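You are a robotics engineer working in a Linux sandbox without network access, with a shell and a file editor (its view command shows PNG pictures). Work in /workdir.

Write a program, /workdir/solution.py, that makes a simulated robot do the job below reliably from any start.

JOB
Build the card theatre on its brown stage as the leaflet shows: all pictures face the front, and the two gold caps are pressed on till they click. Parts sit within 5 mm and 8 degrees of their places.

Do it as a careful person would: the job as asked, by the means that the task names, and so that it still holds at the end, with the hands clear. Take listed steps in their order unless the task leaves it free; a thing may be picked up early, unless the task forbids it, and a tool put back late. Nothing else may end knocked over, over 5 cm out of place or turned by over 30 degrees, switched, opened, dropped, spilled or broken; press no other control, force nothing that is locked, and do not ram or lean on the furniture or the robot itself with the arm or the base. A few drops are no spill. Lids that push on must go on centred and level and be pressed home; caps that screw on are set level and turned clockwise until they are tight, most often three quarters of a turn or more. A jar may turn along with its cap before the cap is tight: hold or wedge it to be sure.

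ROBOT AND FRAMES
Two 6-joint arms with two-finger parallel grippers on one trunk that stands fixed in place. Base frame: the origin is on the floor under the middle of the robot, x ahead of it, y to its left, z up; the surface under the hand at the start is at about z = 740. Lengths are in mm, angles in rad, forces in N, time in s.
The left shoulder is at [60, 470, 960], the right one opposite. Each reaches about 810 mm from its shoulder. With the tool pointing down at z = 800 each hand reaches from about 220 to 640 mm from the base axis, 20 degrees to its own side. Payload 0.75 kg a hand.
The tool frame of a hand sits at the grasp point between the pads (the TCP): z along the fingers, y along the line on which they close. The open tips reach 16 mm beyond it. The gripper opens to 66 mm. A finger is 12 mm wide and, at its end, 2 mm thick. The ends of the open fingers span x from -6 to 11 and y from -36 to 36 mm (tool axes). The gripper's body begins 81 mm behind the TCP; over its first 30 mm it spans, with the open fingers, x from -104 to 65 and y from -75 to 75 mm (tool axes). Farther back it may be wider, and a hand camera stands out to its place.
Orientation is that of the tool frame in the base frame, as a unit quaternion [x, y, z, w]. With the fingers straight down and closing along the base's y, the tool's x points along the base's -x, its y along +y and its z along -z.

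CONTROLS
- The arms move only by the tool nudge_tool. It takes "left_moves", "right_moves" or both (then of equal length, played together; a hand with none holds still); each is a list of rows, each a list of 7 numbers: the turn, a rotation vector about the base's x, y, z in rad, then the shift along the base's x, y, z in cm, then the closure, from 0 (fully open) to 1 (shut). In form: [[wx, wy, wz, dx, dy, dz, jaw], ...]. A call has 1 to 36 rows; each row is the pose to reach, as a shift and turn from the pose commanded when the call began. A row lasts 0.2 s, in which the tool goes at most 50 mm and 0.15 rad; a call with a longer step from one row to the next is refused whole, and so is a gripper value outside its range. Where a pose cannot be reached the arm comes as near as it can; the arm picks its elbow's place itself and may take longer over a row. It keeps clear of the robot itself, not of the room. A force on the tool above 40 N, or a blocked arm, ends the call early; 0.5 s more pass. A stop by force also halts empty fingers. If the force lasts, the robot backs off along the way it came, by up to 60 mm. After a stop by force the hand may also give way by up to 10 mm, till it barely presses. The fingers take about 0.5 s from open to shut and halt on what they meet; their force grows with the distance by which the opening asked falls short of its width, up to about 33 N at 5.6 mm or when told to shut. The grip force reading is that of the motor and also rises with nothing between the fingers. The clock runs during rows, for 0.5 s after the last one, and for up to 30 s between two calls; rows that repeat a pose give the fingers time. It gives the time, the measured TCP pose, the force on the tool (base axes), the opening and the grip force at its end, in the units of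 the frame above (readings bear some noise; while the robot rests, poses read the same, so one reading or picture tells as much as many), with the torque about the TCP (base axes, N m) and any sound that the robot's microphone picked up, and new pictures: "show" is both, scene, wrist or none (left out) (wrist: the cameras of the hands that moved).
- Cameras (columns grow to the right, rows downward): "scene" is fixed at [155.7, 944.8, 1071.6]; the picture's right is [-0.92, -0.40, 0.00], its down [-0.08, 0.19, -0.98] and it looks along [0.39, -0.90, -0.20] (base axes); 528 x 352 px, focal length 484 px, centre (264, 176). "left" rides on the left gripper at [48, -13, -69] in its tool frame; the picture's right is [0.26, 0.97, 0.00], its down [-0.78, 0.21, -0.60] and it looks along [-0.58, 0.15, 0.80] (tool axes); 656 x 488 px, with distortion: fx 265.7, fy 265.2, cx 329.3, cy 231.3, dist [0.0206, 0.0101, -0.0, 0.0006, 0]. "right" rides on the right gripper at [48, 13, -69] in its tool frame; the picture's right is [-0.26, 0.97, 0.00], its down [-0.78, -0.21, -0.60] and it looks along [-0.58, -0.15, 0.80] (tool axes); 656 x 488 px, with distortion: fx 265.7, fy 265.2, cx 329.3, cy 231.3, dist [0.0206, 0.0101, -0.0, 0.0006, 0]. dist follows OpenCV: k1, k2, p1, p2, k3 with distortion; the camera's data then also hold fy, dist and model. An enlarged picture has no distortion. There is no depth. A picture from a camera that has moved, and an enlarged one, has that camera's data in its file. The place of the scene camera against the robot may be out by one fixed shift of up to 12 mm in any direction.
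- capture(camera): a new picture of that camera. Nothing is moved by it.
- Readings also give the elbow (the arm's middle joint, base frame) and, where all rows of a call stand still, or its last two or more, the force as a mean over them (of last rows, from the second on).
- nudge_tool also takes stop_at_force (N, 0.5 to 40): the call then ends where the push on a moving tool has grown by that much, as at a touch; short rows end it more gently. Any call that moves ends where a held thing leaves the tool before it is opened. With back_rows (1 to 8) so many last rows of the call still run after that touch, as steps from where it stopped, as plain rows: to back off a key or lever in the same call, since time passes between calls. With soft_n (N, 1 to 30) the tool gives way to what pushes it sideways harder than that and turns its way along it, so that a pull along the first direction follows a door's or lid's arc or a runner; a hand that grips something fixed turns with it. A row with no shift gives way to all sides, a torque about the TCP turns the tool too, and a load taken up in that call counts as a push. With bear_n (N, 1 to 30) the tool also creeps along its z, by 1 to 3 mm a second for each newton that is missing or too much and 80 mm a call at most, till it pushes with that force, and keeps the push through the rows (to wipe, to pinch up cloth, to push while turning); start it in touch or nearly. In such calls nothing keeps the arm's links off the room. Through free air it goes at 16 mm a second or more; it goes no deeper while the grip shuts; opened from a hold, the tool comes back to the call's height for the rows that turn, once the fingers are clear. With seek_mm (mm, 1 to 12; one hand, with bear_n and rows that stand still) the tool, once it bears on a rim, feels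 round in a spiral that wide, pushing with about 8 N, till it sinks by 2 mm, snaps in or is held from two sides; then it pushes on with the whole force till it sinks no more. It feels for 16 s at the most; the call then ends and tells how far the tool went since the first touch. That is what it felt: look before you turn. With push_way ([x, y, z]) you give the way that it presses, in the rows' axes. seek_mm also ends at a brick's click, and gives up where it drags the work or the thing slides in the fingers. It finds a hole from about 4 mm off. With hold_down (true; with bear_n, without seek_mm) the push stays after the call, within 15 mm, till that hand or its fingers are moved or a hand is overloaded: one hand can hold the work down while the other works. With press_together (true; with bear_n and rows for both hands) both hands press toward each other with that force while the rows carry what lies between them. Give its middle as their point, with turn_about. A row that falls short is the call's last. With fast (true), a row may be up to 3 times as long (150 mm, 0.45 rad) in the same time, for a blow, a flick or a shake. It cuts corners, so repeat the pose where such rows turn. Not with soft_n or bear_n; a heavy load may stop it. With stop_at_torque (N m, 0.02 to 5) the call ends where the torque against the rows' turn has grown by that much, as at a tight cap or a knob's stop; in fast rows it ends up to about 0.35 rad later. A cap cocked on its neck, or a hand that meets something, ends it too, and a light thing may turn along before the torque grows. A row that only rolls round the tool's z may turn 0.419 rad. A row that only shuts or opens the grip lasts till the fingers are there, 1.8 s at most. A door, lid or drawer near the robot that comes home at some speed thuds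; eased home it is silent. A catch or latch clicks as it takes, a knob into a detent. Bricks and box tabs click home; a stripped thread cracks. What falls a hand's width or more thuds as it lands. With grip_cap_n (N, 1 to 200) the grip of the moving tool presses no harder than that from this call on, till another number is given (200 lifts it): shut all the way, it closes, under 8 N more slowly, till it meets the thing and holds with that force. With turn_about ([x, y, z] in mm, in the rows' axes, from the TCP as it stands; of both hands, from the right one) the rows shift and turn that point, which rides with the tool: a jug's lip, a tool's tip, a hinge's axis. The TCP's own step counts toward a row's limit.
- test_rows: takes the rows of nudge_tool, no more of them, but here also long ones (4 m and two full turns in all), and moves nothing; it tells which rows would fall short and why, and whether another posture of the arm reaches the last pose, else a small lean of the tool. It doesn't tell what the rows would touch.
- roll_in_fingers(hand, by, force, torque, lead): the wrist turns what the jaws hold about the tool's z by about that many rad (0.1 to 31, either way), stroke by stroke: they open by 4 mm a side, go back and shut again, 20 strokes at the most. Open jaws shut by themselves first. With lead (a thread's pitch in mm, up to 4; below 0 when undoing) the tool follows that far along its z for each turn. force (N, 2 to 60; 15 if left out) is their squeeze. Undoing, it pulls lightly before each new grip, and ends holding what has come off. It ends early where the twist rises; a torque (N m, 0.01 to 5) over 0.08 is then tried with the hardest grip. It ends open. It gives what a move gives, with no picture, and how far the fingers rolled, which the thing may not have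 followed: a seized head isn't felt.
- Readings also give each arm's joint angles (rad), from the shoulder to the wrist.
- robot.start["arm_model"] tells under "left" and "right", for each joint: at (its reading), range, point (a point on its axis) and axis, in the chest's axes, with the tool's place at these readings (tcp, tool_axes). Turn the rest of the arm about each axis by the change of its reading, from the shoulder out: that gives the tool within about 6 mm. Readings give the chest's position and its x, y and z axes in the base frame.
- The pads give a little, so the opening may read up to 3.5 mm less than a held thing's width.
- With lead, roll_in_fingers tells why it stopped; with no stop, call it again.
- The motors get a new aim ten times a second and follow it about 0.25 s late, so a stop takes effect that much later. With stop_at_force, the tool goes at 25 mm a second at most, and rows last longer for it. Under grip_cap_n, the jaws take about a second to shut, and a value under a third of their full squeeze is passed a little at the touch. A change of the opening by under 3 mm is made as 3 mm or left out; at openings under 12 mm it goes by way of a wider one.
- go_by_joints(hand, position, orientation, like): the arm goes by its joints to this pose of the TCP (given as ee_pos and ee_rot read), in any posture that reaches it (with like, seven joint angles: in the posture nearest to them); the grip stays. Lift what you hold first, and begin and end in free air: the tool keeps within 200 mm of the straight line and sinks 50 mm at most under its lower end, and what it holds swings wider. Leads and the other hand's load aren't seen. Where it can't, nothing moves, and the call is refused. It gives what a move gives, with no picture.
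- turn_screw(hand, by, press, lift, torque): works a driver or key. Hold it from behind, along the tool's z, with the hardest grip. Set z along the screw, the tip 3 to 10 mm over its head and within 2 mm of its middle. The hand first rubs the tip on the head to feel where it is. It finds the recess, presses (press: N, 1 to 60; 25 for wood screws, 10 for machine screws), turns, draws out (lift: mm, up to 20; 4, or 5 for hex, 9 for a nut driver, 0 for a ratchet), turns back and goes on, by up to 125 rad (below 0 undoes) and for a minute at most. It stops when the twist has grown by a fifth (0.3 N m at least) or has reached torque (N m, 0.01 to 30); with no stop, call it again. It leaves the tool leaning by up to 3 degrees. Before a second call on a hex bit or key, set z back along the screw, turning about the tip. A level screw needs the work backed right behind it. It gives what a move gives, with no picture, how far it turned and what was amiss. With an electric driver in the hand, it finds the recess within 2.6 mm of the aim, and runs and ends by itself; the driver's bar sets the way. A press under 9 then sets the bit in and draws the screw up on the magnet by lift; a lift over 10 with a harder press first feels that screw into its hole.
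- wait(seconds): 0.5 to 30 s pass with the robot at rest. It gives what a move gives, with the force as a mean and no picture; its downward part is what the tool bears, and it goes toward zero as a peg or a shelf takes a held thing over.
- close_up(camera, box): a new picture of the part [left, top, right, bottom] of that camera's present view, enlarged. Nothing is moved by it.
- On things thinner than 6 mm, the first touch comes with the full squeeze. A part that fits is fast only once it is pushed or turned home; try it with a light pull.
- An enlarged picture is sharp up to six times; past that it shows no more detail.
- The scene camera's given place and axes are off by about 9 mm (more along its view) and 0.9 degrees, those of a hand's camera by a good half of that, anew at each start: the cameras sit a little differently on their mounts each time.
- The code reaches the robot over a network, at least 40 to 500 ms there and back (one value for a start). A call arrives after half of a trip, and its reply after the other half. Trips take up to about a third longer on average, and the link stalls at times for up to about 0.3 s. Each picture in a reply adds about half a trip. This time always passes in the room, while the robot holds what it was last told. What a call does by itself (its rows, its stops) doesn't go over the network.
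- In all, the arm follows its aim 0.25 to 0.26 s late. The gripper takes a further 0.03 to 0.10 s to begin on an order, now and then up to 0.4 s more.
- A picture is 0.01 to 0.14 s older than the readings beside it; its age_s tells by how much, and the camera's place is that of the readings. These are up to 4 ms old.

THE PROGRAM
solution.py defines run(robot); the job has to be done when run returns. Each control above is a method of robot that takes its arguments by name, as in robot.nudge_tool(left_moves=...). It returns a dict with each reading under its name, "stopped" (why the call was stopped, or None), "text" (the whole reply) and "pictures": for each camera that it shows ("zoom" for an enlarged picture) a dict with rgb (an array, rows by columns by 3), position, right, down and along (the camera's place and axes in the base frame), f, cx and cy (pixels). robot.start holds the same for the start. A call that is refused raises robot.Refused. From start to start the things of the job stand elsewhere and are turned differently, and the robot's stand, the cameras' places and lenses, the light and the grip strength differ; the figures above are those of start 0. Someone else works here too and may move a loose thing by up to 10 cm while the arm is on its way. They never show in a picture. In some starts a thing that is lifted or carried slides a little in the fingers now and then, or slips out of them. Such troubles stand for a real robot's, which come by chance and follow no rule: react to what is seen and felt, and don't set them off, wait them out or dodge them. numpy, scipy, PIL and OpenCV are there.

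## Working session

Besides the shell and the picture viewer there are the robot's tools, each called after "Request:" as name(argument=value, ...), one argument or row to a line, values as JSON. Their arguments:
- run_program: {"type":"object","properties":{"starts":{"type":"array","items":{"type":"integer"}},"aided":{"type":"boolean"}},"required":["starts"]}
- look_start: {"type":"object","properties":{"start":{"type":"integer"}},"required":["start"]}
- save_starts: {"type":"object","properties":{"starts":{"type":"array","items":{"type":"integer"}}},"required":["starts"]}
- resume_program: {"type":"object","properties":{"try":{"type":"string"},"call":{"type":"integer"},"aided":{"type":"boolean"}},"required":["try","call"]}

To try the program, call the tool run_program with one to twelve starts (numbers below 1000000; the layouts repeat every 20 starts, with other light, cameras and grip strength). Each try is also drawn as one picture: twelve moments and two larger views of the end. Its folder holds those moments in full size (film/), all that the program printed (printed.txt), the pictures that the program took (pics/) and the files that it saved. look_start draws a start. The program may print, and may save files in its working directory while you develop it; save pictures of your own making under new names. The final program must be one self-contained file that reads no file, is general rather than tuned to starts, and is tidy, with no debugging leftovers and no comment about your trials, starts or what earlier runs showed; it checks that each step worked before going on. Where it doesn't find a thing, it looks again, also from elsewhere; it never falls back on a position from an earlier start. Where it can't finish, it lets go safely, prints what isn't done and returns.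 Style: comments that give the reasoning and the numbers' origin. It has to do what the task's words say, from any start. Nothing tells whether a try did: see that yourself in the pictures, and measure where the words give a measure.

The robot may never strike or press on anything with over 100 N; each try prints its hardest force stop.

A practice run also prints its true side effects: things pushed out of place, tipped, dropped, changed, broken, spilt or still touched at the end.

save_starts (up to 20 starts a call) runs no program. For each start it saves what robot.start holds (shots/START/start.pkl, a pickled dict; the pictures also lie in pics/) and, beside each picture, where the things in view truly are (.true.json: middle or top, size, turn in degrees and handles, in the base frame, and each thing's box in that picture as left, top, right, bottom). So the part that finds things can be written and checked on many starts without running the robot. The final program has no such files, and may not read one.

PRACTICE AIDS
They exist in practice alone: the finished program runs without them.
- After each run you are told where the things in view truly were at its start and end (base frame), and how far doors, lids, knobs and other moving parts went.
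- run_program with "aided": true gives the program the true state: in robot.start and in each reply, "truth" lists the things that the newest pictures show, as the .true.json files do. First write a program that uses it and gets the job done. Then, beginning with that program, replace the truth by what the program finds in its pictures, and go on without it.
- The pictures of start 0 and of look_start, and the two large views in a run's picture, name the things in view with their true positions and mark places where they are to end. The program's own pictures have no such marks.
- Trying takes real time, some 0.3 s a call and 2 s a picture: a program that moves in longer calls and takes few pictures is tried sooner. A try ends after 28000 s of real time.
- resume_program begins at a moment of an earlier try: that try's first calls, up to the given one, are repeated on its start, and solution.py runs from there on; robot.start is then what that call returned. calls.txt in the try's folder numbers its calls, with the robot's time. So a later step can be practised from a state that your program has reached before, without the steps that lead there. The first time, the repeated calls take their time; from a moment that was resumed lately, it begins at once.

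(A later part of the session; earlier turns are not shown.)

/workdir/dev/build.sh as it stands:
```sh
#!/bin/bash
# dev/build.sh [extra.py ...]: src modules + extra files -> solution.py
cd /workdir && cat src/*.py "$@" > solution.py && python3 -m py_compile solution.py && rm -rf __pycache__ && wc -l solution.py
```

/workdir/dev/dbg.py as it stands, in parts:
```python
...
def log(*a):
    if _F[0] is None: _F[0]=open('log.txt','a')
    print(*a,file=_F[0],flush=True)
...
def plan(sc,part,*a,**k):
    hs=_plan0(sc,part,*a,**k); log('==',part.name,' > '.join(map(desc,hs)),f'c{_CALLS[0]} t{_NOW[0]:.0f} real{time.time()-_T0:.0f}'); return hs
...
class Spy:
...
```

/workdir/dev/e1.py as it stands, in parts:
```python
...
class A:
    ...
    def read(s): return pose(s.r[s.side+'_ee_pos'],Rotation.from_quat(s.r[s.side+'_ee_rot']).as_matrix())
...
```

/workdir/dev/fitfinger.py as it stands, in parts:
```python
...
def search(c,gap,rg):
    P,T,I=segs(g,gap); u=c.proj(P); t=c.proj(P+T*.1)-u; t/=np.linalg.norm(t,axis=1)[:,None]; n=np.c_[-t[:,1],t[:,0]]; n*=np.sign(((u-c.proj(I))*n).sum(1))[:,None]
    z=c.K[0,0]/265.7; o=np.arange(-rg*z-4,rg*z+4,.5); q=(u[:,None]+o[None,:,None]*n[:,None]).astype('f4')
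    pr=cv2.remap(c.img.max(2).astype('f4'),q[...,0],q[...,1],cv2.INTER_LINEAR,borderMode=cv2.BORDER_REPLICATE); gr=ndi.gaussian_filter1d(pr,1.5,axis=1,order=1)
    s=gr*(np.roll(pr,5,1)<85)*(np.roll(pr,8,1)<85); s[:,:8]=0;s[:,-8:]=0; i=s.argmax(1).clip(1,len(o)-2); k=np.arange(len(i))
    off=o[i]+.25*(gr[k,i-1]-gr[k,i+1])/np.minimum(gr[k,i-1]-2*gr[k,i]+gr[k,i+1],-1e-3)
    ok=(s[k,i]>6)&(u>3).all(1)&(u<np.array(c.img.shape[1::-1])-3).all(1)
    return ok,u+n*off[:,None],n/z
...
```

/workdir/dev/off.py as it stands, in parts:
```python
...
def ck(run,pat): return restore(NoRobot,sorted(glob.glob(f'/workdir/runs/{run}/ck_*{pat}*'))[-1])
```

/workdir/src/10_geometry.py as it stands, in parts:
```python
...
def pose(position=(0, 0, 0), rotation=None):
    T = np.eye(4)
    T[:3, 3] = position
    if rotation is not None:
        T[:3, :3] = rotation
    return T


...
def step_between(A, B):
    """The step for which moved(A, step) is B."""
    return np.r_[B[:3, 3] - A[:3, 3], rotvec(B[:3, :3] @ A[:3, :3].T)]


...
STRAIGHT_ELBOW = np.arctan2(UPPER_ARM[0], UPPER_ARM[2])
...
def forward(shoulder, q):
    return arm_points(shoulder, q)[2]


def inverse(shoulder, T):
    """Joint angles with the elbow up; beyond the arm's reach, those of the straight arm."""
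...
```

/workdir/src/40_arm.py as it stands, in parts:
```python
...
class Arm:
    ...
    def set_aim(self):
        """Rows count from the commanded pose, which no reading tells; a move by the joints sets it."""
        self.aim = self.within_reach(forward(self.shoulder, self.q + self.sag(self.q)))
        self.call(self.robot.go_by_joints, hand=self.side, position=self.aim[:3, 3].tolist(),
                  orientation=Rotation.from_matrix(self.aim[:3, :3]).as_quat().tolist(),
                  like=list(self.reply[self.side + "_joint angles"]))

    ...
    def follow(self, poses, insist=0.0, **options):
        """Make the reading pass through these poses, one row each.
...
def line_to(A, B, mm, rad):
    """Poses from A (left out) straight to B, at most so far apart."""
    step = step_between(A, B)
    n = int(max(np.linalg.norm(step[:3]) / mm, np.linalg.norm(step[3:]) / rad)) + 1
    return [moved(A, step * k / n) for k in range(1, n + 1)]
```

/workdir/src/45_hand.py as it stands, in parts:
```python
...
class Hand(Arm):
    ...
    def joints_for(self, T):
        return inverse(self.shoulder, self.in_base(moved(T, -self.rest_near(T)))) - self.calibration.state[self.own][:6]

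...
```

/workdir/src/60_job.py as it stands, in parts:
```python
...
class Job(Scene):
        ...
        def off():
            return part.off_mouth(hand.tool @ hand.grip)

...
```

```bash
cd /workdir; for s in 2 3 4 12 0 11 16 22; do echo "--- $s"; grep -E "^==|VARIANT|BUILT|SETBACK|!!" runs/039_start$s/log.txt | sed -E 's/ real[0-9]+//; s/^VARIANT ([0-9]).* (L[0-9]+)/V\1 \2/; s/ +BUILT.*\[(.*)\].*/B[\1]/; s/  */ /g; s/ t[0-9]+$//' | cut -c1-110 | tr '\n' ' ' | sed 's/== /\n/g' | grep -vE "^[^S]* V. L[0-3] B[^S]*$"; echo; done
```

```text
--- 2

teal waves r t32 (-9,27) a0 L21 c79 V1 L21 B[ 0. -0.4 0.3 0. -0.3 0.1] 
boat r t40 (1,55) a0 L22 c124 V1 L22 B[-0.1 0.4 0.2 -0.7 -0.4 -0.6] 
duck l t40 (5,36) a0 L24 > r t48 (-8,50) a11 L6 c209 V2 L6 B[-0.6 0.8 0.9 -0.3 -0.3 -0.2] 
left reeds l t32 (7,61) a0 L23 c267 V0 L23  !! c309 486.1 stopped in row 2 (left hand): the force on the tool passed its limit at 40 N (the readings are  SETBACK the left arm was stopped: stopped in row 2 (left hand): the force on the tool passed its limit at 40 N 
right reeds r t24 (-2,51) a0 L10 c317 V2 L11 B[-0.1 0.4 0.3 0.2 0.3 -0.1] 
autumn tree r t56 (-9,79) a0 L13 c357 V1 L13 B[ 0.5 4.5 12.8 5.9 8.2 -0. ] B[ -0. -0.4 7.8 -15.3 7. -0. ] B[ 0.1 -0.2 7.1 0.1 3.9 -0. ] SETBACK the autumn tree isn't in its place c419 check < build < run < <module> < _run_code < _run_module_as_ma 
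blossom tree l t56 (2,85) a0 L26 c427 V2 L27 B[ 0.7 -0.7 0.3 -0.2 0.3 -0.9] 
backdrop l t64 (22,125) a16 L34 > r t48 (-83,118) ainf L18 c474 V1 L17 SETBACK the backdrop doesn't go in c621 slide_in < build < run < <module> < _run_code < _run_module_as_main 

--- 3

blue waves l t32 (12,23) a0 L6 c36 V0 L5 B[-0. 0.2 0.2 0.1 0.1 0.1] 
teal waves r t32 (-27,28) a0 L34 > l t40 (32,24) a22 L17 c74 V1 L16 B[-0.1 0.1 0.2 0.1 -0.6 0.2] 
boat r t40 (-2,58) a0 L36 c140 SETBACK the boat isn't to be seen in the fingers c157 measure < carry < build < run < <module> < _run_code < _ 

--- 4

teal waves r t32 (-11,26) a0 Linf > l t48 (28,28) a13 L15 c71 V1 L15 B[ 0.1 0.2 0.3 0. -0.2 -0. ] 
boat r t40 (-2,58) a0 L37 > l t48 (7,47) ainf L24 c134 V0 L24  !! c178 296.4 stopped in row 2 (left hand): the force on the tool passed its limit at 40 N (the readings are  SETBACK the left arm was stopped: stopped in row 2 (left hand): the force on the tool passed its limit at 40 N 

--- 12

blue waves l t40 (-1,23) a0 L5 c41 V2 L5 B[ 0.1 -0.5 0. 0. 0.4 -0.1] 
teal waves r t32 (-27,28) a0 L35 > l t40 (32,24) a26 L19 c82 SETBACK the teal waves is no longer where it was c86 take < fetch < build < run < <module> < _run_code < _run_ 
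boat r t40 (-2,58) a0 L37 c94 SETBACK the boat is no longer where it was c98 take < fetch < build < run < <module> < _run_code < _run_module 
frog r t48 (-3,38) a0 L13 c106 V2 L14 B[-0.4 0.1 -0.1 -0.2 -0. -0.3] 
duck l t48 (-11,45) a0 L6 c156 V0 L6 B[-0.3 0.2 0.6 0.6 -0.4 0.5] 
left reeds l t24 (6,52) a0 L13 c200 V2 L13 B[ 0. 0.3 0.3 -0.2 0.5 -0.1] 
right reeds r t32 (7,56) a0 L20 c245 V2 L21 B[-0.1 0.4 0.3 0.3 0.7 -0.1] 
autumn tree r t56 (-9,79) a0 L21 c294 V1 L22 B[-0.2 0.5 -0.2 -0.1 2.7 0.2] 
blossom tree l t56 (9,79) a0 L16 c345 V1 L17 B[-0.8 2.3 -0.7 0.2 -1.1 0.7] 
backdrop l t56 (86,118) a22 L17 c393 SETBACK the left hand has no free way c405 travel < carry < build < run < <module> < _run_code < _run_module_a 

--- 0

boat r t40 (-2,58) a0 L37 > l t48 (6,39) ainf L5 c97 V2 L5 B[ 0.2 -0.6 0.3 0.5 -0.9 0.4] 
frog r t48 (4,44) a0 L12 c154 V2 L10 B[-0.3 0.4 -0.3 -0.1 0. -0.3] 
right reeds l t48 (7,66) a10 L0 c291 V0 L6 B[-0.2 -0.4 1.1 0.4 -0.2 0.1] 
autumn tree r t56 (-5,83) a0 L17 c334 V1 L16 B[-0.9 -0.8 0.3 -0.1 2.7 -0.7] 
backdrop l t56 (27,122) a7 L6 c418 SETBACK the left hand has no free way c441 travel < carry < build < run < <module> < _run_code < _run_module_a 

--- 11

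blue waves l t40 (2,22) a0 L11 c36 V1 L11 B[ 0.1 -0.1 0.3 -0. -0.6 -0.1] 
teal waves r t32 (-11,26) a0 L8 c79 V2 L7 B[ 0. -0.4 0.2 0. 0.2 0. ] 
boat r t40 (1,55) a0 L9 c125 SETBACK the boat is no longer where it was c129 take < fetch < build < run < <module> < _run_code < _run_modul 
left reeds l t32 (7,61) a0 L11 c216 V1 L11 B[ 0.1 1.3 0.8 0.3 -0.6 -0.2] 
blossom tree l t56 (9,79) a0 L13 c335 V1 L14 B[-0.1 -2.3 9.8 -7.7 8.2 0.1]  !! c386 574.0 None ['heard: thud, thud'] B[ 0. 0.6 12.9 13.5 4.2 -0. ] B[-0. 0. 13.5 -3.7 5. -0. ] SETBACK the blossom tree isn't in its place c399 check < build < run < <module> < _run_code < _run_module_as_m 
backdrop l t72 (85,120) a1 L11 c407 V1 L12 B[ -0.2 -0.1 9.1 1.8 -13. 0. ] B[ 0.2 0. 9.2 1.4 -14.1 -0.3] B[ 0.1 0. 9.3 2. -20.5 0.4] SETBACK the backdrop isn't in its place c471 check < build < run < <module> < _run_code < _run_module_as_main 

--- 16

teal waves r t32 (-11,26) a0 L15 c68 V2 L16 B[ 0. 0.4 0.1 -0. 0.3 0. ] 
boat r t40 (1,55) a0 L17 c114 V0 L18 B[-0.1 0.9 0.4 -0.2 -0.6 -0.3] 
left reeds l t32 (7,61) a0 L3 c220 V1 L4 B[ 0.1 1. 0.2 -0.1 0.2 -0.2] 
right reeds r t24 (-2,51) a0 L7 c262 V2 L7 B[-0. -0.3 0.5 0.2 0.4 0. ] 
autumn tree r t56 (-1,81) a0 L6 c304 V2 L6 B[-0.1 0.3 -0.2 -0. 0.7 0.1] 
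blossom tree l t56 (9,79) a0 L6 c343 V0 L6 B[-0.3 0.4 -0.4 -0.1 1.6 0.1] 
backdrop l t64 (63,125) a3 L9 c385 V1 L9 B[-0.3 0.1 0. 0. 1.6 0.1] 

--- 22

teal waves r t32 (-11,26) a0 L21 c81 V2 L21 B[ 0. -0.1 0.1 -0.1 -0.3 -0.1] 
boat r t40 (2,57) a0 L22 c130 V2 L22 B[-0.2 0.2 0. -0.1 -0.2 -0.3] 
duck l t40 (5,36) a0 L24 > r t48 (-8,50) a12 L6 c211 V1 L6 B[-0.5 0.3 0.9 -0.3 -0.5 -0.3] 
left reeds l t32 (4,63) a0 L23 c274 V0 L24 B[ 0. 0.7 0.6 0.2 -0.3 -0.2] 
right reeds r t32 (10,58) a0 L9 c315 V2 L9 B[-0. 1.2 0.2 0.3 0.4 0. ] 
autumn tree r t56 (-9,79) a0 L13 c354 V1 L13 B[ 0.4 4. 10.1 4.2 7.8 0.2] B[ 0. -0.3 1.5 -11.5 -0.5 0. ] B[ 0. -1.6 0.5 -16.7 1.3 -0.1] SETBACK the autumn tree isn't in its place c414 check < build < run < <module> < _run_code < _run_module_as_ma 
blossom tree l t56 (2,85) a0 L26 c422 V0 L27 B[-0.3 1. -0.3 -0.2 1.4 -0. ] 
backdrop l t56 (38,122) a16 L30 > r t48 (-83,118) ainf L18 c474 SETBACK the right hand has no free way c514 travel < carry < build < run < <module> < _run_code < _run_module_ 
```

```bash
cd /workdir && cat > dev/seg.sh <<'E'
#!/bin/bash
# dev/seg.sh RUN_START 'part' [grep -E pattern] [cols]
awk -v p="== $2" 'index($0,"==")==1{on=index($0,p)==1} on' /workdir/runs/$1/log.txt | grep -E "${3:-.}" | sed -E 's/  */ /g; s/\[ /[/g' | cut -c1-${4:-140}
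E
chmod +x dev/seg.sh; dev/seg.sh 039_start2 autumn '> |held' | tail -n +3 | grep -v "> go_s"; echo; dev/seg.sh 039_start22 autumn '> ' | grep -v "> go_s"| tail -14; echo;  dev/seg.sh 039_start11 blossom '> ' | grep -v "> go_s" | tail -14
```

```text
 > lower [-1.9 0. -0.2] g1.5 [-10 -4 5] 
 > creep [-0.6 -0.1 -2.8] g1.5 [-15 -4 2] 
 held #58 ev0.62 220 1.00 chg [-0. 0. 0.1 0.1 -0.1 -0.1] off [-0.3 0.1 -2.5 -0.3 0.1 -2.6] rot [0.3 -13.3 -0. ] c389 t607 gap 1.5 F [-15.1, 
 > relax [-18.2 -9.2 73.4] g1.5 [-1 -1 0] | autum [660, -123, 819] y-90 t13
 > open_t [-18. -9.2 73.6] g2.2 [0 -2 0] | autum [660, -123, 819] y-90 t13
 > open_t [-17.7 -9.2 74. ] g6.3 [0 0 -1] | autum [663, -123, 808] y-88 t10
 > push_u [-11.7 -8.4 73.3] g6.3 [12 4 -2] | autum [671, -123, 809] y-90 t0
 > open_t [-11.7 -8.7 73.2] g15.2 [19 5 -5] | autum [672, -123, 809] y-90 t1
 > push_u [-2.1 -7.5 72.2] g15.2 [16 6 -5] | autum [676, -123, 809] y-89 t6
 > open_t [-3.1 -6.3 71.5] g21.8 [18 4 -5] | autum [678, -122, 809] y-89 t6
 > creep [-1. -6.3 71.8] g21.8 [13 4 -5] 
 > creep [1.6 -5.7 72.6] g21.5 [12 4 -3] 
 > creep [3.5 -5.4 72.8] g21.5 [13 5 -4] 
 > creep [5.5 -5.3 73.5] g21.5 [11 4 -4] 
 > creep [8.7 -5.7 74.4] g21.5 [13 4 -4] 
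 > open_t [8.9 -5.7 77.2] g29.2 [-2 1 0] | autum [686, -128, 813] y-90 t18
SETBACK the autumn tree isn't in its place c419 check < build < run < <module> < _run_code < _run_module_as_main

 > relax [-18.1 -9.8 73.1] g1.2 [-9 -3 0] | autum [661, -124, 819] y-90 t14
 > open_t [-18.3 -9.5 74. ] g2.1 [-11 -3 0] | autum [661, -124, 820] y-90 t14
 > open_t [-16.6 -9.9 74.4] g6.3 [11 3 -1] | autum [663, -122, 809] y-90 t11
 > push_u [-11.7 -9.4 72.1] g6.3 [5 2 -3] | autum [672, -122, 809] y-90 t1
 > open_t [-11.6 -9.1 72.4] g15.3 [9 2 -4] | autum [673, -122, 809] y-90 t2
 > push_u [-2.7 -7.5 72.5] g15.3 [18 6 -5] | autum [678, -123, 808] y-90 t8
 > open_t [-3.2 -7. 72.1] g21.9 [16 5 -4] | autum [678, -123, 809] y-89 t6
 > creep [-1. -6.4 72.2] g21.6 [15 5 -4] 
 > creep [1.5 -5.8 72.8] g21.6 [11 4 -4] 
 > creep [2.8 -5.4 73.4] g21.6 [16 6 -3] 
 > creep [4.9 -5.3 73.6] g21.6 [1 1 -1] 
 > creep [8.5 -5.5 74.1] g21.6 [12 4 -2] 
 > open_t [7.8 -4.9 74.5] g29.1 [9 4 -3] | autum [686, -126, 812] y-90 t17
SETBACK the autumn tree isn't in its place c414 check < build < run < <module> < _run_code < _run_module_as_main

 > relax [-20.5 10.3 76.2] g1.3 [-1 0 -1] | bloss [609, -13, 818] y-90 t15
 > open_t [-20.7 10.4 76.3] g1.9 [0 -1 -2] | bloss [609, -13, 818] y-90 t15
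 > open_t [-19.7 10.6 73.8] g6.1 [14 -8 -2] | bloss [612, -13, 809] y-90 t11
 > push_u [-12.9 10.5 75.7] g6.1 [17 -9 -4] | bloss [619, -14, 809] y-90 t3
 > open_t [-13.7 11.6 74.6] g15.0 [4 -2 -4] | bloss [621, -14, 809] y-90 t0
 > push_u [-5.2 9. 75.2] g15.0 [15 -8 -4] | bloss [624, -15, 809] y-90 t4
 > open_t [-6.2 7.6 75.8] g23.0 [-1 -1 -2] | bloss [625, -14, 809] y-90 t5
 > creep [-3.5 6.9 76.8] g22.7 [-12 6 3] 
 > creep [-1.4 6.2 77.3] g22.7 [2 -3 -1] 
 > creep [1.7 5.4 78.2] g22.7 [11 -9 -2] 
 > creep [2.8 4.3 79.1] g22.7 [12 -9 -4] 
 > creep [5. 4.6 79.6] g22.7 [12 -8 -3] 
 > open_t [4. 4.4 78.9] g29.4 [12 -8 -3] | bloss [632, -9, 812] y-89 t15
SETBACK the blossom tree isn't in its place c399 check < build < run < <module> < _run_code < _run_module_as_main
```

```bash
cd /workdir && cat > dev/w1.py <<'E'
import re,sys,glob
Z=dict(blue=776,teal=780,boat=798,frog=788,duck=791,reeds=801,autum=809,bloss=809,backd=828,curta=828)
rows=[]
for f in sorted(glob.glob(f'/workdir/runs/{sys.argv[1]}_start*/log.txt')):
    cur=None
    for l in open(f):
        if l.startswith('VARIANT'): cur=[f.split('start')[1].split('/')[0],l.split()[1],[] ,None]; rows.append(cur)
        m=re.search(r'> (\w+) .*\| (?!stage)(\w+) +\[(\d+), (-?\d+), (\d+)\] y(-?\d+) t(\d+)',l)
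        if m and cur: cur[3]=m[2]; cur[2].append(f"{m[1][0]}{int(m[5])-Z[m[2]]}/{m[7]}")
for r in sorted([r for r in rows if r[2]],key=lambda r:(r[3],r[1])): print(r[3],'s'+r[0],'V'+r[1],' '.join(r[2]))
E
python3 dev/w1.py 039
```

```text
Traceback (most recent call last):
  File "/workdir/dev/w1.py", line 9, in <module>
    if m and cur: cur[3]=m[2]; cur[2].append(f"{m[1][0]}{int(m[5])-Z[m[2]]}/{m[7]}")
                                                                   ~^^^^^^
KeyError: 'theat'
```

```bash
cd /workdir && sed -i 's/(?!stage)/(?!stage|theat)/' dev/w1.py && python3 dev/w1.py 039
```

```text
autum s0 V1 r7/16 o7/16 o0/12 p0/8 o0/6 p0/3 o0/3 o0/1 g0/3
autum s12 V1 r7/23 o8/23 o3/20 p0/3 o0/3 p0/3 o0/4 o0/3 g0/3
autum s2 V1 r10/13 o10/13 o-1/10 p0/0 o0/1 p0/6 o0/6 o4/18 g8/16
autum s22 V1 r10/14 o11/14 o0/11 p0/1 o0/2 p-1/8 o0/6 o3/17 g6/13
autum s16 V2 r9/7 o0/5 p0/3 o0/3 p0/3 o0/3 o0/1 g0/1
backd s11 V1 r8/12 o7/12 o-6/12 p-5/8 o-5/10 p-5/5 o-5/7 o-5/7 g-69/100
backd s16 V1 r10/9 o9/9 o1/8 p0/5 o0/3 p0/3 o0/3 o0/1 g0/1
bloss s16 V0 r7/7 o0/2 p0/2 o0/2 o0/1 g0/1
bloss s22 V0 r7/27 o6/24 p0/7 o0/3 o0/1 g0/1
bloss s11 V1 r9/15 o9/15 o0/11 p0/3 o0/0 p0/4 o0/5 o3/15 g4/13
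bloss s12 V1 r8/17 o9/17 o-1/13 p-1/11 o0/7 p0/3 o0/3 o0/1 g0/1
bloss s2 V2 r5/28 o5/29 p3/23 o2/20 p-1/6 o0/3 o0/0 g0/0
blue s3 V0 r6/6 o0/0 p0/0 o0/0 o0/0 g0/0
blue s11 V1 r9/13 o8/12 o0/0 p0/0 o0/0 p0/0 o0/0 o0/0 g0/0
blue s12 V2 r11/6 o0/0 p0/0 o0/0 p0/0 o0/0 o0/0 g0/0
boat s16 V0 r10/19 o0/10 p0/3 o0/3 o0/0 g0/0
boat s2 V1 r9/23 o9/23 o2/23 p0/15 o0/9 p0/3 o0/3 o0/0 g0/0
boat s0 V2 r10/6 o0/4 p0/0 o0/0 p0/0 o0/0 o0/0 g0/0
boat s22 V2 r10/22 o-1/16 p0/12 o0/8 p0/3 o0/3 o0/0 g0/0
duck s12 V0 r10/7 o0/0 p0/0 o0/0 o0/0 g0/0
duck s22 V1 r10/7 o11/6 o1/4 p1/3 o1/3 p0/0 o0/0 o0/0 g0/0
duck s2 V2 r12/7 o1/3 p1/3 o1/3 p0/0 o0/0 o0/0 g0/0
frog s0 V2 r12/10 o1/4 p0/0 o0/0 p0/0 o0/0 o0/0 g0/0
frog s12 V2 r11/15 o1/9 p1/4 o0/0 p0/0 o0/0 o0/0 g0/0
reeds s0 V0 r9/6 o0/1 p0/0 o0/0 o0/0 g0/0
reeds s2 V0 r7/24 o3/17 p0/16
reeds s22 V0 r6/25 o1/20 p0/4 o1/5 o0/0 g0/0
reeds s11 V1 r8/12 o8/12 o0/11 p0/4 o0/3 p0/3 o0/3 o0/0 g0/0
reeds s16 V1 r15/5 o14/6 o14/6 p14/5 o13/9 p14/5 o14/7 o14/5 g0/1
reeds s12 V2 r8/14 o0/11 p0/7 o0/3 p0/3 o0/3 o0/0 g0/0
reeds s12 V2 r10/22 o0/17 p0/12 o0/7 p0/3 o0/3 o0/0 g0/0
reeds s16 V2 r10/8 o4/5 p0/3 o0/3 p0/3 o0/3 o0/0 g0/0
reeds s2 V2 r7/11 o0/8 p0/6 o0/2 p0/0 o0/0 o0/0 g0/0
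reeds s22 V2 r10/10 o0/7 p0/3 o0/0 p0/3 o0/3 o0/0 g0/0
teal s2 V1 r9/22 o9/21 o0/11 p0/3 o0/0 p0/0 o0/0 o0/0 g0/0
teal s3 V1 r9/17 o9/17 o0/7 p0/3 o0/0 p0/0 o0/0 o0/0 g0/0
teal s4 V1 r15/16 o13/16 o0/4 p0/1 o0/0 p0/0 o0/0 o0/0 g0/0
teal s11 V2 r7/9 o0/3 p0/3 o0/3 p0/3 o0/0 o0/0 g0/0
teal s16 V2 r11/17 o0/7 p0/0 o0/0 p0/0 o0/0 o0/0 g0/0
teal s22 V2 r10/22 o1/13 p0/4 o0/0 p0/0 o0/0 o0/0 g0/0
```

```bash
cd /workdir && dev/seg.sh 039_start11 blossom | tail -22 | cut -c1-150 | head -14; dev/seg.sh 039_start11 backdrop 'stage|loc' | head -5; echo; for s in 0 12 22; do dev/seg.sh 039_start$s backdrop | tail -7 | head -5; done; echo; dev/seg.sh 039_start12 teal | head -5;  dev/seg.sh 039_start12 boat | head -9; dev/seg.sh 039_start11 boat | head -5; dev/seg.sh 039_start3 boat | tail -9
```

```text
 > creep [2.8 4.3 79.1] g22.7 [12 -9 -4] 
 > creep [5. 4.6 79.6] g22.7 [12 -8 -3] 
 > open_t [4. 4.4 78.9] g29.4 [12 -8 -3] | bloss [632, -9, 812] y-89 t15
 jaw l 29.66519142918809 [-1.1 -0.2 -0.8 -0.1 -0. 0.1] c382 t564 gap 29.4 F [12.2, -8.4, -3.4]
 > go_str [0.3 3.9 81. ] g29.4 [8 -6 -12] | bloss [631, -9, 813] y-90 t13
 loc r FAIL f745 n13 119 0.41 [0. 0. 0. 0. 0. 0.] #64
 BUILT blossom tree #65 ev0.63 110 0.52 [-0.1 -2.3 9.8 -7.7 8.2 0.1] c385
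 !! c386 574.0 None ['heard: thud, thud']
 jaw r 66.0 [0.3 0.2 0.3 0. -0.1 0. ] c388 t576 gap 65.9 F [-9.0, -6.5, 1.1]
 loc r FAIL f266 n13 160 0.33 [0. 0. 0. 0. 0. 0.] #66
 stage [(17, 0.06), (17, 0.06)] [1.43, -0.91, 4.07]
 loc r FAIL f704 n13 94 0.31 [0. 0. 0. 0. 0. 0.] #67
 BUILT blossom tree #68 ev0.19 39 0.15 [0. 0.6 12.9 13.5 4.2 -0. ] c392
 jaw r 66.0 [0.1 0. 0.2 -0. 0. -0. ] c395 t585 gap 65.9 F [-13.4, -9.5, -0.6]
 loc l FAIL f266 n13 131 0.27 [0. 0. 0. 0. 0. 0.] #72
 loc r FAIL f266 n13 373 0.43 [0. 0. 0. 0. 0. 0.] #74
 stage [(18, 0.04), (19, 0.05)] [-0.88, -1.68, 4.18]
 loc r FAIL f688 n1 0 0.00 [0. 0. 0. 0. 0. 0.] 
 loc r FAIL f768 n13 174 0.33 [0. 0. 0. 0. 0. 0.] #76

 stage [(250, 0.83), (168, 0.76)] [-0.4, -0.12, -0.59]
 loc r FAIL f648 n1 0 0.00 [0. 0. 0. 0. 0. 0.] 
 held #77 ev0.79 567 0.87 chg [-0.2 -0.1 0.5 -0. 0.2 -0.6] off [-19.5 4.2 113.8 -18.2 4.2 113. ] rot [0.3 -5.4 0.5] c439 t698 gap 1.6 F [-1.
SETBACK the left hand has no free way c441 travel < carry < build < run < <module> < _run_code < _run_module_as_main
FAILED backdrop the left hand has no free way
 steer l True 1 [1.3 0.2 0.3 0.1 -0.3 0.3] s585 c399 t714 gap 25.2 F [5.7, 1.4, -3.6]
 steer l True 1 [0.2 0.1 -0.7 0.1 -0.2 -0. ] s584 c401 t718 gap 25.2 F [7.7, 1.2, 0.1]
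 jaw l 0 [-1.1 0.2 -1.8 -0.1 0.1 -0. ] c402 t719 gap 5.6 F [14.1, 3.5, 1.6]
SETBACK the left hand has no free way c405 travel < carry < build < run < <module> < _run_code < _run_module_as_main
FAILED backdrop the left hand has no free way
 stage [(245, 0.63), (306, 0.87)] [0.12, -1.83, 2.46]
 loc l FAIL f660 n1 0 0.00 [0. 0. 0. 0. 0. 0.] 
 held #78 ev0.69 575 0.88 chg [1.4 0.8 -0.3 -0.5 -0.2 0.2] off [-17.3 -5.9 115.8 -16.4 -5.9 115.9] rot [0.8 -18.4 0.3] c512 t712 gap 1.5 F [
SETBACK the right hand has no free way c514 travel < carry < build < run < <module> < _run_code < _run_module_as_main
FAILED backdrop the right hand has no free way

== teal waves r t32 (-27,28) a0 L35 > l t40 (32,24) a26 L19 c82 t134 real155
 loc r OK f266 n13 161 0.68 [0.5 -1.6 -1.9 0.1 0. 0.1] #26
 stand teal waves #27 ev0.11 4 0.06 [-0.3 -0.8 -0. 0. 2.8 -0. ]
SETBACK the teal waves is no longer where it was c86 take < fetch < build < run < <module> < _run_code < _run_module_as_main
FAILED teal waves the teal waves is no longer where it was
== boat r t40 (-2,58) a0 L37 c94 t156 real170
 loc r FAIL f266 n13 152 0.46 [0. 0. 0. 0. 0. 0.] #28
 stand boat #29 ev0.37 59 0.36 [-0.1 0.6 0.2 -0.2 4.6 0. ]
SETBACK the boat is no longer where it was c98 take < fetch < build < run < <module> < _run_code < _run_module_as_main
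FAILED boat the boat is no longer where it was
 jaw l 26.9 [0.5 -0.1 0.3 -0. -0.2 -0. ] c101 t168 gap 26.9 F [1.9, -1.6, -0.7]
 jaw r 15.4 [-0.9 0.3 0.3 0.1 0.2 0.2] c105 t173 gap 15.4 F [-2.7, 0.0, 0.0]
== boat r t40 (1,55) a0 L9 c125 t179 real204
 loc r FAIL f266 n13 159 0.51 [0. 0. 0. 0. 0. 0.] #28
 stand boat #29 ev0.46 82 0.49 [1.2 1.3 0.6 -0.2 -1.3 0. ]
SETBACK the boat is no longer where it was c129 take < fetch < build < run < <module> < _run_code < _run_module_as_main
FAILED boat the boat is no longer where it was
 jaw l 66.0 [0.5 -0.9 0.4 -0.1 0.1 0. ] c153 t256 gap 65.6 F [-14.8, 7.7, 0.0]
 loc l OK f266 n1 840 0.80 [1.3 0.1 0.4 0. 0.1 -0.1] 
 stage [(227, 0.67), (545, 0.78)] [-0.24, 0.0, 0.2]
 loc l OK f1064 n1 372 0.81 [-0.4 -0.5 -0.1 -0.1 -0. 0.2] 
 held #32 ev0.00 21 0.48 chg [-21.5 -0.1 -20.7 -0.2 -35.5 0.1] off [-32.8 36.4 58. -24.7 40.8 46.7] rot [34.3 -33.9 11.1] c157 t259 gap 1.3 
SETBACK the boat isn't to be seen in the fingers c157 measure < carry < build < run < <module> < _run_code < _run_module_as_main
FAILED boat the boat isn't to be seen in the fingers
 jaw l 65.6 [-0.2 0.1 0.1 -0. 0.1 -0. ] c160 t263 gap 65.6 F [-5.6, 2.7, -0.6]
DONE
```

```bash
cd /workdir && cat dev/ov.py; rm -f /tmp/a.png; python3 - <<'E'
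import cv2,glob,numpy as np
L=[('039_start12',26),('039_start12',27),('039_start12',28),('039_start11',28),('039_start3',32),('039_start11',64)]
ims=[cv2.resize(cv2.imread(glob.glob(f'/workdir/runs/{r}/ov/{n:03d}_*')[0])[::-1,::-1][:,-984:],(656,488),interpolation=cv2.INTER_AREA) for r,n in L]
cv2.imwrite('/tmp/a.png',np.vstack([np.hstack(ims[:3]),np.hstack(ims[3:])]))
E
```

```text
import sys,glob,cv2,numpy as np,os
# ov.py run which(0|1|b) cols scale n n n
run=glob.glob(f'/workdir/runs/{sys.argv[1]}*')[0]; w=sys.argv[2]; cols=int(sys.argv[3]); sc=float(sys.argv[4]); ims=[]
for n in sys.argv[5:]:
    im=cv2.imread(glob.glob(f'{run}/ov/{int(n):03d}_*')[0])
    parts=[im[:,i:i+984] for i in range(0,im.shape[1],984)]
    for p in (parts if w=='b' else [parts[min(int(w),len(parts)-1)]]):
        p=cv2.resize(p,None,fx=sc,fy=sc,interpolation=cv2.INTER_AREA); cv2.putText(p,n,(4,18),0,.6,(0,0,255),2); ims.append(p)
while len(ims)%cols: ims.append(0*ims[0])
if os.path.exists('/tmp/a.png'): os.remove('/tmp/a.png')
cv2.imwrite('/tmp/a.png',np.vstack([np.hstack(ims[i:i+cols]) for i in range(0,len(ims),cols)]))
```

View /tmp/a.png

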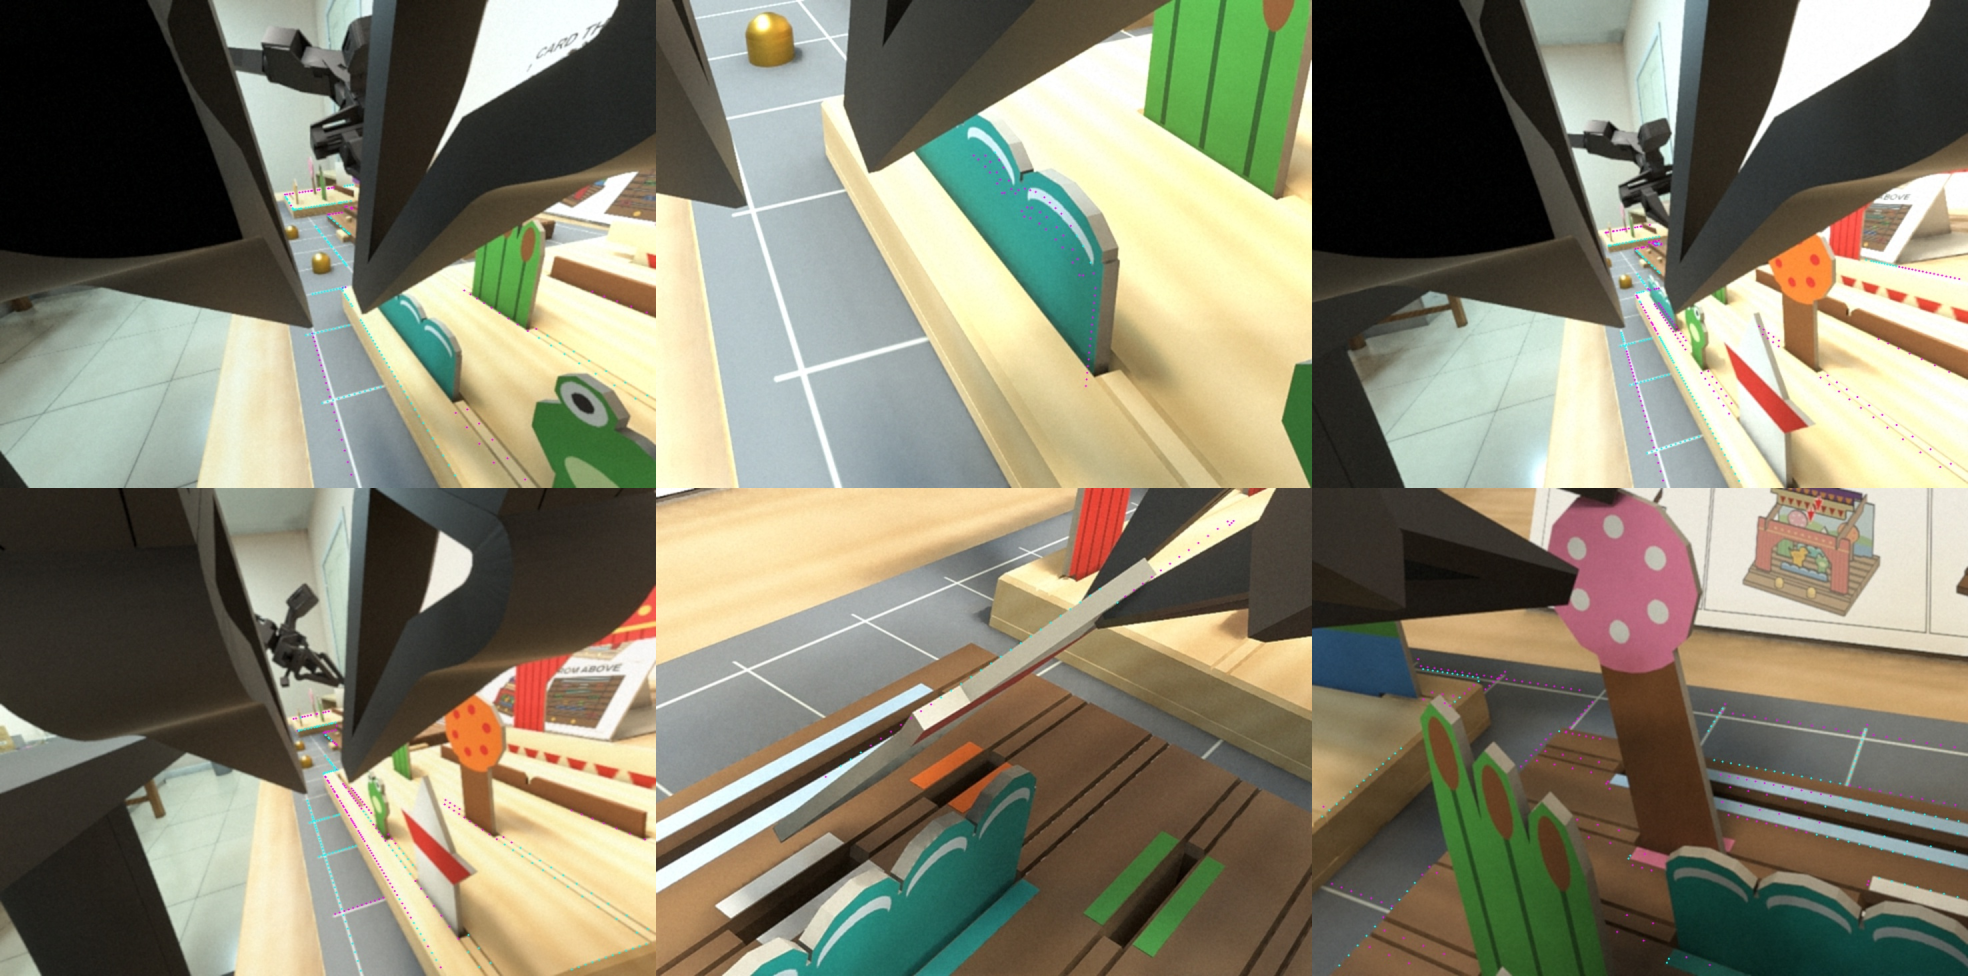

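```bash
cd /workdir && for s in 2 22 12 0; do grep -E "^==|VARIANT|stage \[\(" runs/039_start$s/log.txt | sed -E 's/^== (\w+).*/|\1/; s/VARIANT (.).* L/V\1L/; s/ +stage.*\] \[.*, (.*)\]/\1/' | tr '\n' ' '; echo; done; dev/seg.sh 039_start2 'left reeds' '> |!!|held' 170 | tail -9; dev/seg.sh 039_start4 'boat' '> |!!|held|steer' 170 | tail -9
```

```text
|blue 0.03 0.06 V1L0 |teal -0.01 V1L21 |boat -0.03 V1L22 |frog -0.02 V1L0 |duck -0.05 0.06 V2L6 |left -0.02 V0L23 |right 0.39 V2L11 |autumn 0.2 V1L13 2.43 2.41 |blossom 2.49 V2L27 |backdrop 1.54 1.26 V1L17 
|blue 0.03 0.04 V0L0 |teal -0.01 V2L21 |boat -0.01 V2L22 |frog -0.06 V1L0 |duck -0.07 -0.07 V1L6 |left -0.05 V0L24 |right -0.1 V2L9 |autumn -0.11 V1L13 2.6 2.47 |blossom 2.57 V0L27 |backdrop 2.57 2.46 
|blue 0.0 V2L5 |teal |boat |frog 0.0 V2L14 |duck -0.51 V0L6 |left -0.5 V2L13 |right -0.47 V2L21 |autumn -0.32 V1L22 |blossom -0.18 V1L17 |backdrop 
|blue -0.11 V1L0 |teal -0.01 V2L0 |boat 0.04 0.04 V2L5 |frog 0.05 V2L10 |duck -0.02 V1L0 |left 0.01 V0L0 |right 0.04 V0L6 |autumn 0.0 V1L16 |blossom 1.15 V1L0 |backdrop -0.59 
 held #47 ev0.33 343 0.87 chg [1.5 -0.3 -0.1 0.3 -0.6 -0.5] off [-2.7 1.5 31.4 -2.7 1.5 31.4] rot [-0.1 -22.1 -0.1] c286 t460 gap 1.5 F [4.2, -2.8, 0.9]
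 held #48 ev0.30 332 0.89 chg [-0.9 0.2 -0.2 0.3 -0.2 0.2] off [1.1 -3.1 14.4 1. -3.1 14.7] rot [-0.8 -23.4 -0.1] c292 t465 gap 1.5 F [-1.8, 1.9, 1.9]
 > lower [-0.6 0.5 -4.1] g1.5 [6 -5 5] 
 held #49 ev0.22 255 0.92 chg [0.4 0.2 0.3 -0.5 0.1 0.2] off [-0. 0.4 -4.2 -0. 0.4 -4.2] rot [-0.1 -24. 0. ] c306 t481 gap 1.5 F [5.0, -4.6, 3.7]
 > relax [-24.2 6. 52.1] g1.5 [10 -8 1] | reeds [614, -7, 808] y-90 t24 | theat [614, -65, 765] y-90 t0
 > open_t [-25.3 5.6 51.1] g14.4 [5 -4 -1] | reeds [617, -8, 804] y-86 t17 | theat [614, -65, 765] y-90 t0
 !! c309 486.1 stopped in row 2 (left hand): the force on the tool passed its limit at 40 N (the readings are from after the stop); the commanded pose is now the measured
 > push_u [-23.1 8.6 52. ] g14.4 [-9 8 0] | reeds [618, -7, 801] y-90 t16 | theat [614, -65, 765] y-90 t0
SETBACK the left arm was stopped: stopped in row 2 (left hand): the force on the tool passed its limit at 40 N (the readings are from after the stop); the commanded pose 
 held #34 ev0.42 99 0.80 chg [-0.9 -0. 0. -0.7 -0.3 -0.1] off [-2.2 0.2 2.4 -2. 0.2 2.4] rot [0. -23.9 0.5] c173 t289 gap 1.4 F [6.0, -2.4, 0.4]
 steer l True 0 [-2.2 0.2 2.4 -2. 0.2 2.4] [-0.1 -0.6 -0.6 -0.1 0.1 0.5] s594 c173 t289 gap 1.4 F [6.0, -2.4, 0.4]
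 > lower [2.3 -2.3 12.4] g1.4 [-26 12 7] 
 > creep [2.1 -2.2 14.9] g1.4 [-28 13 9] 
 > creep [2.3 -2.1 15.3] g1.4 [-27 12 7] 
 > creep [4.3 -3.4 22.8] g1.4 [-32 15 10] 
 !! c178 296.4 stopped in row 2 (left hand): the force on the tool passed its limit at 40 N (the readings are from after the stop); the commanded pose is now the measured
 > creep [6.6 -4.8 31.8] g1.4 [8 -4 1] 
SETBACK the left arm was stopped: stopped in row 2 (left hand): the force on the tool passed its limit at 40 N (the readings are from after the stop); the commanded pose 
```

```bash
cd /workdir && ls runs/039_start4 | head -20; sed -n 174,180p runs/039_start4/calls.txt | cut -c1-300; python3 -c "
import pickle; m=pickle.load(open('shots/0/start.pkl','rb'))['arm_model']['left']; print(m['range'])"; dev/seg.sh 039_start4 boat | tail -22 | head -12; cat dev/off.py
```

```text
calls.txt
ck_0036_blue_waves.pkl
ck_0071_teal_waves.pkl
ck_0134_boat.pkl
film
film.png
log.txt
ov
pics
printed.txt
solution.py
174 281.3 s wait
175 281.6 s close_up
176 283.2 s nudge_tool
177 284.4 s nudge_tool
178 285.6 s nudge_tool
179 287.1 s nudge_tool
180 288.6 s wait
[[-3.05433, 3.05433], [-1.81514, 1.22173], [0.0, 0.0], [0.03491, 3.10669], [-3.05433, 3.05433], [-1.8326, 2.19911], [-3.05433, 3.05433]]
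 jaw r 21.0 [0.3 -0.3 -0.2 -0.1 0.1 -0.2] c157 t261 gap 21.2 F [-1.9, -3.4, 0.7]
 jaw r 66.0 [1.3 1.3 1. 0.2 -0.2 0.1] c162 t278 gap 65.9 F [-10.2, -7.3, 0.1]
 loc r OK f266 n1 902 0.87 [0.2 -0.2 0.8 0.1 0.2 -0. ] 
 stage [(251, 0.75), (658, 0.92)] [0.62, 0.92, 0.06]
 loc r OK f1066 n1 312 0.83 [-0. 0.3 -0. -0.1 -0.1 0. ] 
 held #33 ev0.42 95 0.62 chg [1.4 -0. -2.6 0.3 -0. 0.2] off [-0.3 5.3 22.8 -0.4 5.3 22.6] rot [0.4 -23.8 -0.2] c166 t281 gap 1.4 F [-6.0, 2.
 steer l True 2 [-1. 0.1 17.2 -1.1 0.1 17.1] [-0.8 0. 1.2 0.2 0.1 -0.3] s595 c169 t286 gap 1.4 F [-13.2, 7.2, 1.6]
 loc r OK f1066 n1 307 0.91 [0.1 0.2 -0.1 -0.1 -0. -0. ] 
 loc l OK f266 n1 547 0.72 [-0.2 0.4 -0.3 0.2 0. 0.2] 
 held #34 ev0.42 99 0.80 chg [-0.9 -0. 0. -0.7 -0.3 -0.1] off [-2.2 0.2 2.4 -2. 0.2 2.4] rot [0. -23.9 0.5] c173 t289 gap 1.4 F [6.0, -2.4, 
VARIANT 0 boat L24
 steer l True 0 [-2.2 0.2 2.4 -2. 0.2 2.4] [-0.1 -0.6 -0.6 -0.1 0.1 0.5] s594 c173 t289 gap 1.4 F [6.0, -2.4, 0.4]
exec(open('/workdir/dev/lib.py').read())
exec(open('/workdir/dev/dbg.py').read())
log=print
def overlay(*a): return ''
class NoRobot: start=None
def ck(run,pat): return restore(NoRobot,sorted(glob.glob(f'/workdir/runs/{run}/ck_*{pat}*'))[-1])
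```

```bash
cd /workdir && cat > dev/e18.py <<'E'
def run(robot):
    job=Job(Spy(robot)); h=job.hands[0]; h.set_aim()
    for bend in (0.40,0.6):
        q=np.array([0.55,0.9,bend+STRAIGHT_ELBOW,0,0.5,0]); 
        h.follow(line_to(h.pose,forward(h.shoulder,np.array([0.55,0.5,1.0,0,0.8,0])),35,.12)); h.follow([forward(h.shoulder,h.q+(q-h.q)*k/8) for k in range(1,9)])
        for q1 in np.r_[1.0,1.08,np.arange(1.12,1.25,0.012)] if bend<.5 else np.r_[1.0,1.08,1.12,1.14,1.16,1.18]:
            q[1]=q1; q[3]=1.3; q[4]=1.2
            T=forward(h.shoulder,q); h.follow([forward(h.shoulder,h.q+(q-h.q)*k/8) for k in range(1,9)] if q1<1.1 else [T,T])
            log(bend,f'{q1:.3f} aim {inverse(h.shoulder,h.aim)[1]:.3f} err',np.round((h.q-q)*1e3).astype(int),step_between(T,h.pose)[:3],f'z{h.pose[2,3]:.0f}',h.reply['left_wrist_force'])
E
dev/build.sh dev/dbg.py dev/e18.py; cat > /tmp/o.py <<'E'
exec(open('/workdir/dev/off.py').read())
job=ck('039_start4','boat'); hs=plan(job,job.parts[4]); h=hs[-1]
print(np.round(h.hand.joints_for(h.placing),3).tolist())
job=ck('039_start2','left_reeds'); hs=plan(job,job.parts[7]); h=hs[-1]
print(np.round(h.hand.joints_for(h.placing),3).tolist())
E
python3 /tmp/o.py
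```

```text
2079 solution.py
== boat r t40 (-2,58) a0 L37 > l t48 (7,47) ainf L24 c134 t0 real3
[-0.48, 1.194, 0.585, -0.86, 0.747, 1.706]
== left reeds l t32 (7,61) a0 L23 c267 t0 real6
[-0.648, 1.105, 0.599, -0.32, 0.812, 1.18]
```

Request:
run_program(
  starts=[19],
)

```text
start 19: the program ran to its end; ended at 41 s after 24 calls; force stops 0; side effects: none; picture: runs/040_start19/film.png
truly, at the start (base frame, mm): blue waves card middle [290.0, 202.0, 775.0], turned -90.0 degrees; teal waves card middle [290.0, -327.0, 779.0], turned -90.0 degrees; duck figure middle [290.0, 89.0, 790.0], turned -90.0 degrees; frog figure middle [290.0, -407.0, 787.0], turned -90.0 degrees; boat figure middle [290.0, -467.0, 797.0], turned -90.0 degrees; reeds card middle [345.0, 97.0, 800.0], turned -90.0 degrees; reeds card middle [345.0, -327.0, 800.0], turned -90.0 degrees; blossom tree middle [343.0, 197.0, 808.0], turned -90.0 degrees; autumn tree middle [343.0, -427.0, 808.0], turned -90.0 degrees; backdrop middle [508.0, 157.0, 827.0], turned -90.0 degrees; curtain arch middle [513.0, -387.0, 827.0], turned -90.0 degrees; roof rail middle [400.0, 157.0, 773.0], turned -90.0 degrees; roof rail middle [400.0, -387.0, 773.0], turned -90.0 degrees; purple bunting card middle [455.0, 157.0, 779.0], turned -90.0 degrees; cream bunting card middle [455.0, -387.0, 779.0], turned -90.0 degrees; footlight cap middle [275.0, -31.0, 765.0], turned -90.0 degrees
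truly, at the end (base frame, mm): blue waves card middle [290.0, 202.0, 775.0], turned -90.0 degrees; teal waves card middle [290.0, -327.0, 779.0], turned -90.0 degrees; duck figure middle [290.0, 89.0, 790.0], turned -90.0 degrees; frog figure middle [290.0, -407.0, 787.0], turned -90.0 degrees; boat figure middle [290.0, -467.0, 797.0], turned -90.0 degrees; reeds card middle [345.0, 97.0, 800.0], turned -90.0 degrees; reeds card middle [345.0, -327.0, 800.0], turned -90.0 degrees; blossom tree middle [343.0, 197.0, 808.0], turned -90.0 degrees; autumn tree middle [343.0, -427.0, 808.0], turned -90.0 degrees; backdrop middle [508.0, 157.0, 827.0], turned -90.0 degrees; curtain arch middle [513.0, -387.0, 827.0], turned -90.0 degrees; roof rail middle [400.0, 157.0, 773.0], turned -90.0 degrees; roof rail middle [400.0, -387.0, 773.0], turned -90.0 degrees; purple bunting card middle [455.0, 157.0, 779.0], turned -90.0 degrees; cream bunting card middle [455.0, -387.0, 779.0], turned -90.0 degrees; footlight cap middle [275.0, -31.0, 765.0], turned -90.0 degrees
```

```bash
cd /workdir && sed -E 's/  */ /g' runs/040_start19/log.txt | cut -c1-150
```

```text
0.4 1.000 aim 0.989 err [-3 -3 -8 -3 1 -9] [ 1.6 -1.4 4.2] z1017 [-8.3, -4.7, 1.9]
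0.4 1.080 aim 1.069 err [-1 6 -1 -1 6 14] [-0.5 -0.8 -3.9] z956 [-14.2, -9.2, 0.5]
0.4 1.120 aim 1.109 err [ 2 -5 15 9 -7 -7] [-0.9 1. -0.6] z933 [-0.4, -1.6, 2.4]
0.4 1.132 aim 1.121 err [ 2 -1 -4 -3 1 3] [-0.6 0.9 1.6] z928 [-14.3, -8.0, 1.0]
0.4 1.144 aim 1.133 err [ 2 -10 18 4 -6 -10] [-1. 0.4 0.7] z919 [1.3, 0.8, 2.5]
0.4 1.156 aim 1.145 err [ 1 4 -14 -3 6 10] [-0.7 0.9 1.8] z912 [-15.3, -8.4, 1.1]
0.4 1.168 aim 1.157 err [ 1 1 -4 0 3 3] [-0.7 0.6 1. ] z903 [1.0, -0.3, 3.1]
0.4 1.180 aim 1.169 err [ 1 -8 21 7 -3 -10] [-1.6 -0.2 -1.2] z893 [2.7, 1.9, 1.2]
0.4 1.192 aim 1.181 err [ 1 -14 24 7 -3 -12] [-1.5 -0.3 1.4] z888 [-12.2, -8.6, 2.9]
0.4 1.204 aim 1.193 err [ 0 -10 18 7 -3 -7] [-0.8 -0.1 1.1] z880 [-13.7, -8.4, 2.5]
0.4 1.216 aim 1.205 err [ 0 1 -6 -3 3 3] [ 0. -0. 1.] z872 [-14.1, -9.4, 2.9]
0.4 1.228 aim 1.217 err [ 0 -5 15 2 -3 -10] [-0.7 -0.6 -1.4] z862 [2.1, 1.9, 1.7]
0.4 1.240 aim 1.229 err [ 0 -17 17 4 -4 -11] [ 0.5 -0.2 5.4] z861 [2.1, 1.0, 3.3]
0.6 1.000 aim 0.989 err [ 1 2 0 -5 3 -7] [-1. -0.2 -2. ] z938 [-2.5, -2.4, 2.5]
0.6 1.080 aim 1.069 err [1 1 0 0 4 5] [-1.1 0.1 -0.5] z889 [-4.8, -2.0, 2.2]
0.6 1.120 aim 1.110 err [ 0 11 -9 4 -1 3] [ 0.6 0.8 -3.1] z861 [-12.6, -7.2, 3.4]
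0.6 1.140 aim 1.130 err [ 0 5 -9 -1 -1 3] [ 0.9 0.7 -0.2] z851 [0.3, 1.1, 1.8]
0.6 1.160 aim 1.150 err [ 0 -1 -4 -2 2 2] [0.1 0.3 1.5] z841 [0.1, 1.0, 2.9]
0.6 1.180 aim 1.170 err [ 0 3 -4 0 1 0] [ 0.2 0.1 -0.8] z826 [-1.8, -1.3, 2.7]
```

```bash
cd /workdir && sed -n 180,188p runs/039_start4/calls.txt; cat > solution.py <<'E'
def run(robot):
    def p(tag,r): print(tag,r['left_joint angles'],r['left_ee_pos'],r['left_wrist_force'],r['stopped'],[l for l in r['text'].split('\n') if not l.startswith(('t:','left_','right_','chest'))])
    p('start',robot.start); print(robot.start['right_ee_pos'],robot.start['right_ee_rot'])
    for d in ([0,0,0],[0,0,0],[0,0,.3],[0,0,.3],[0,0,.3],[-.2,.1,0],[-.2,.1,0]):
        p(d,robot.nudge_tool(left_moves=[[0,0,0]+d+[1]]*2))
E
```

```text
180 288.6 s wait
181 288.9 s close_up
182 289.3 s capture
183 291.5 s nudge_tool
184 292.7 s nudge_tool
185 293.9 s nudge_tool
186 295.2 s nudge_tool
187 296.4 s nudge_tool
188 297.7 s wait
```

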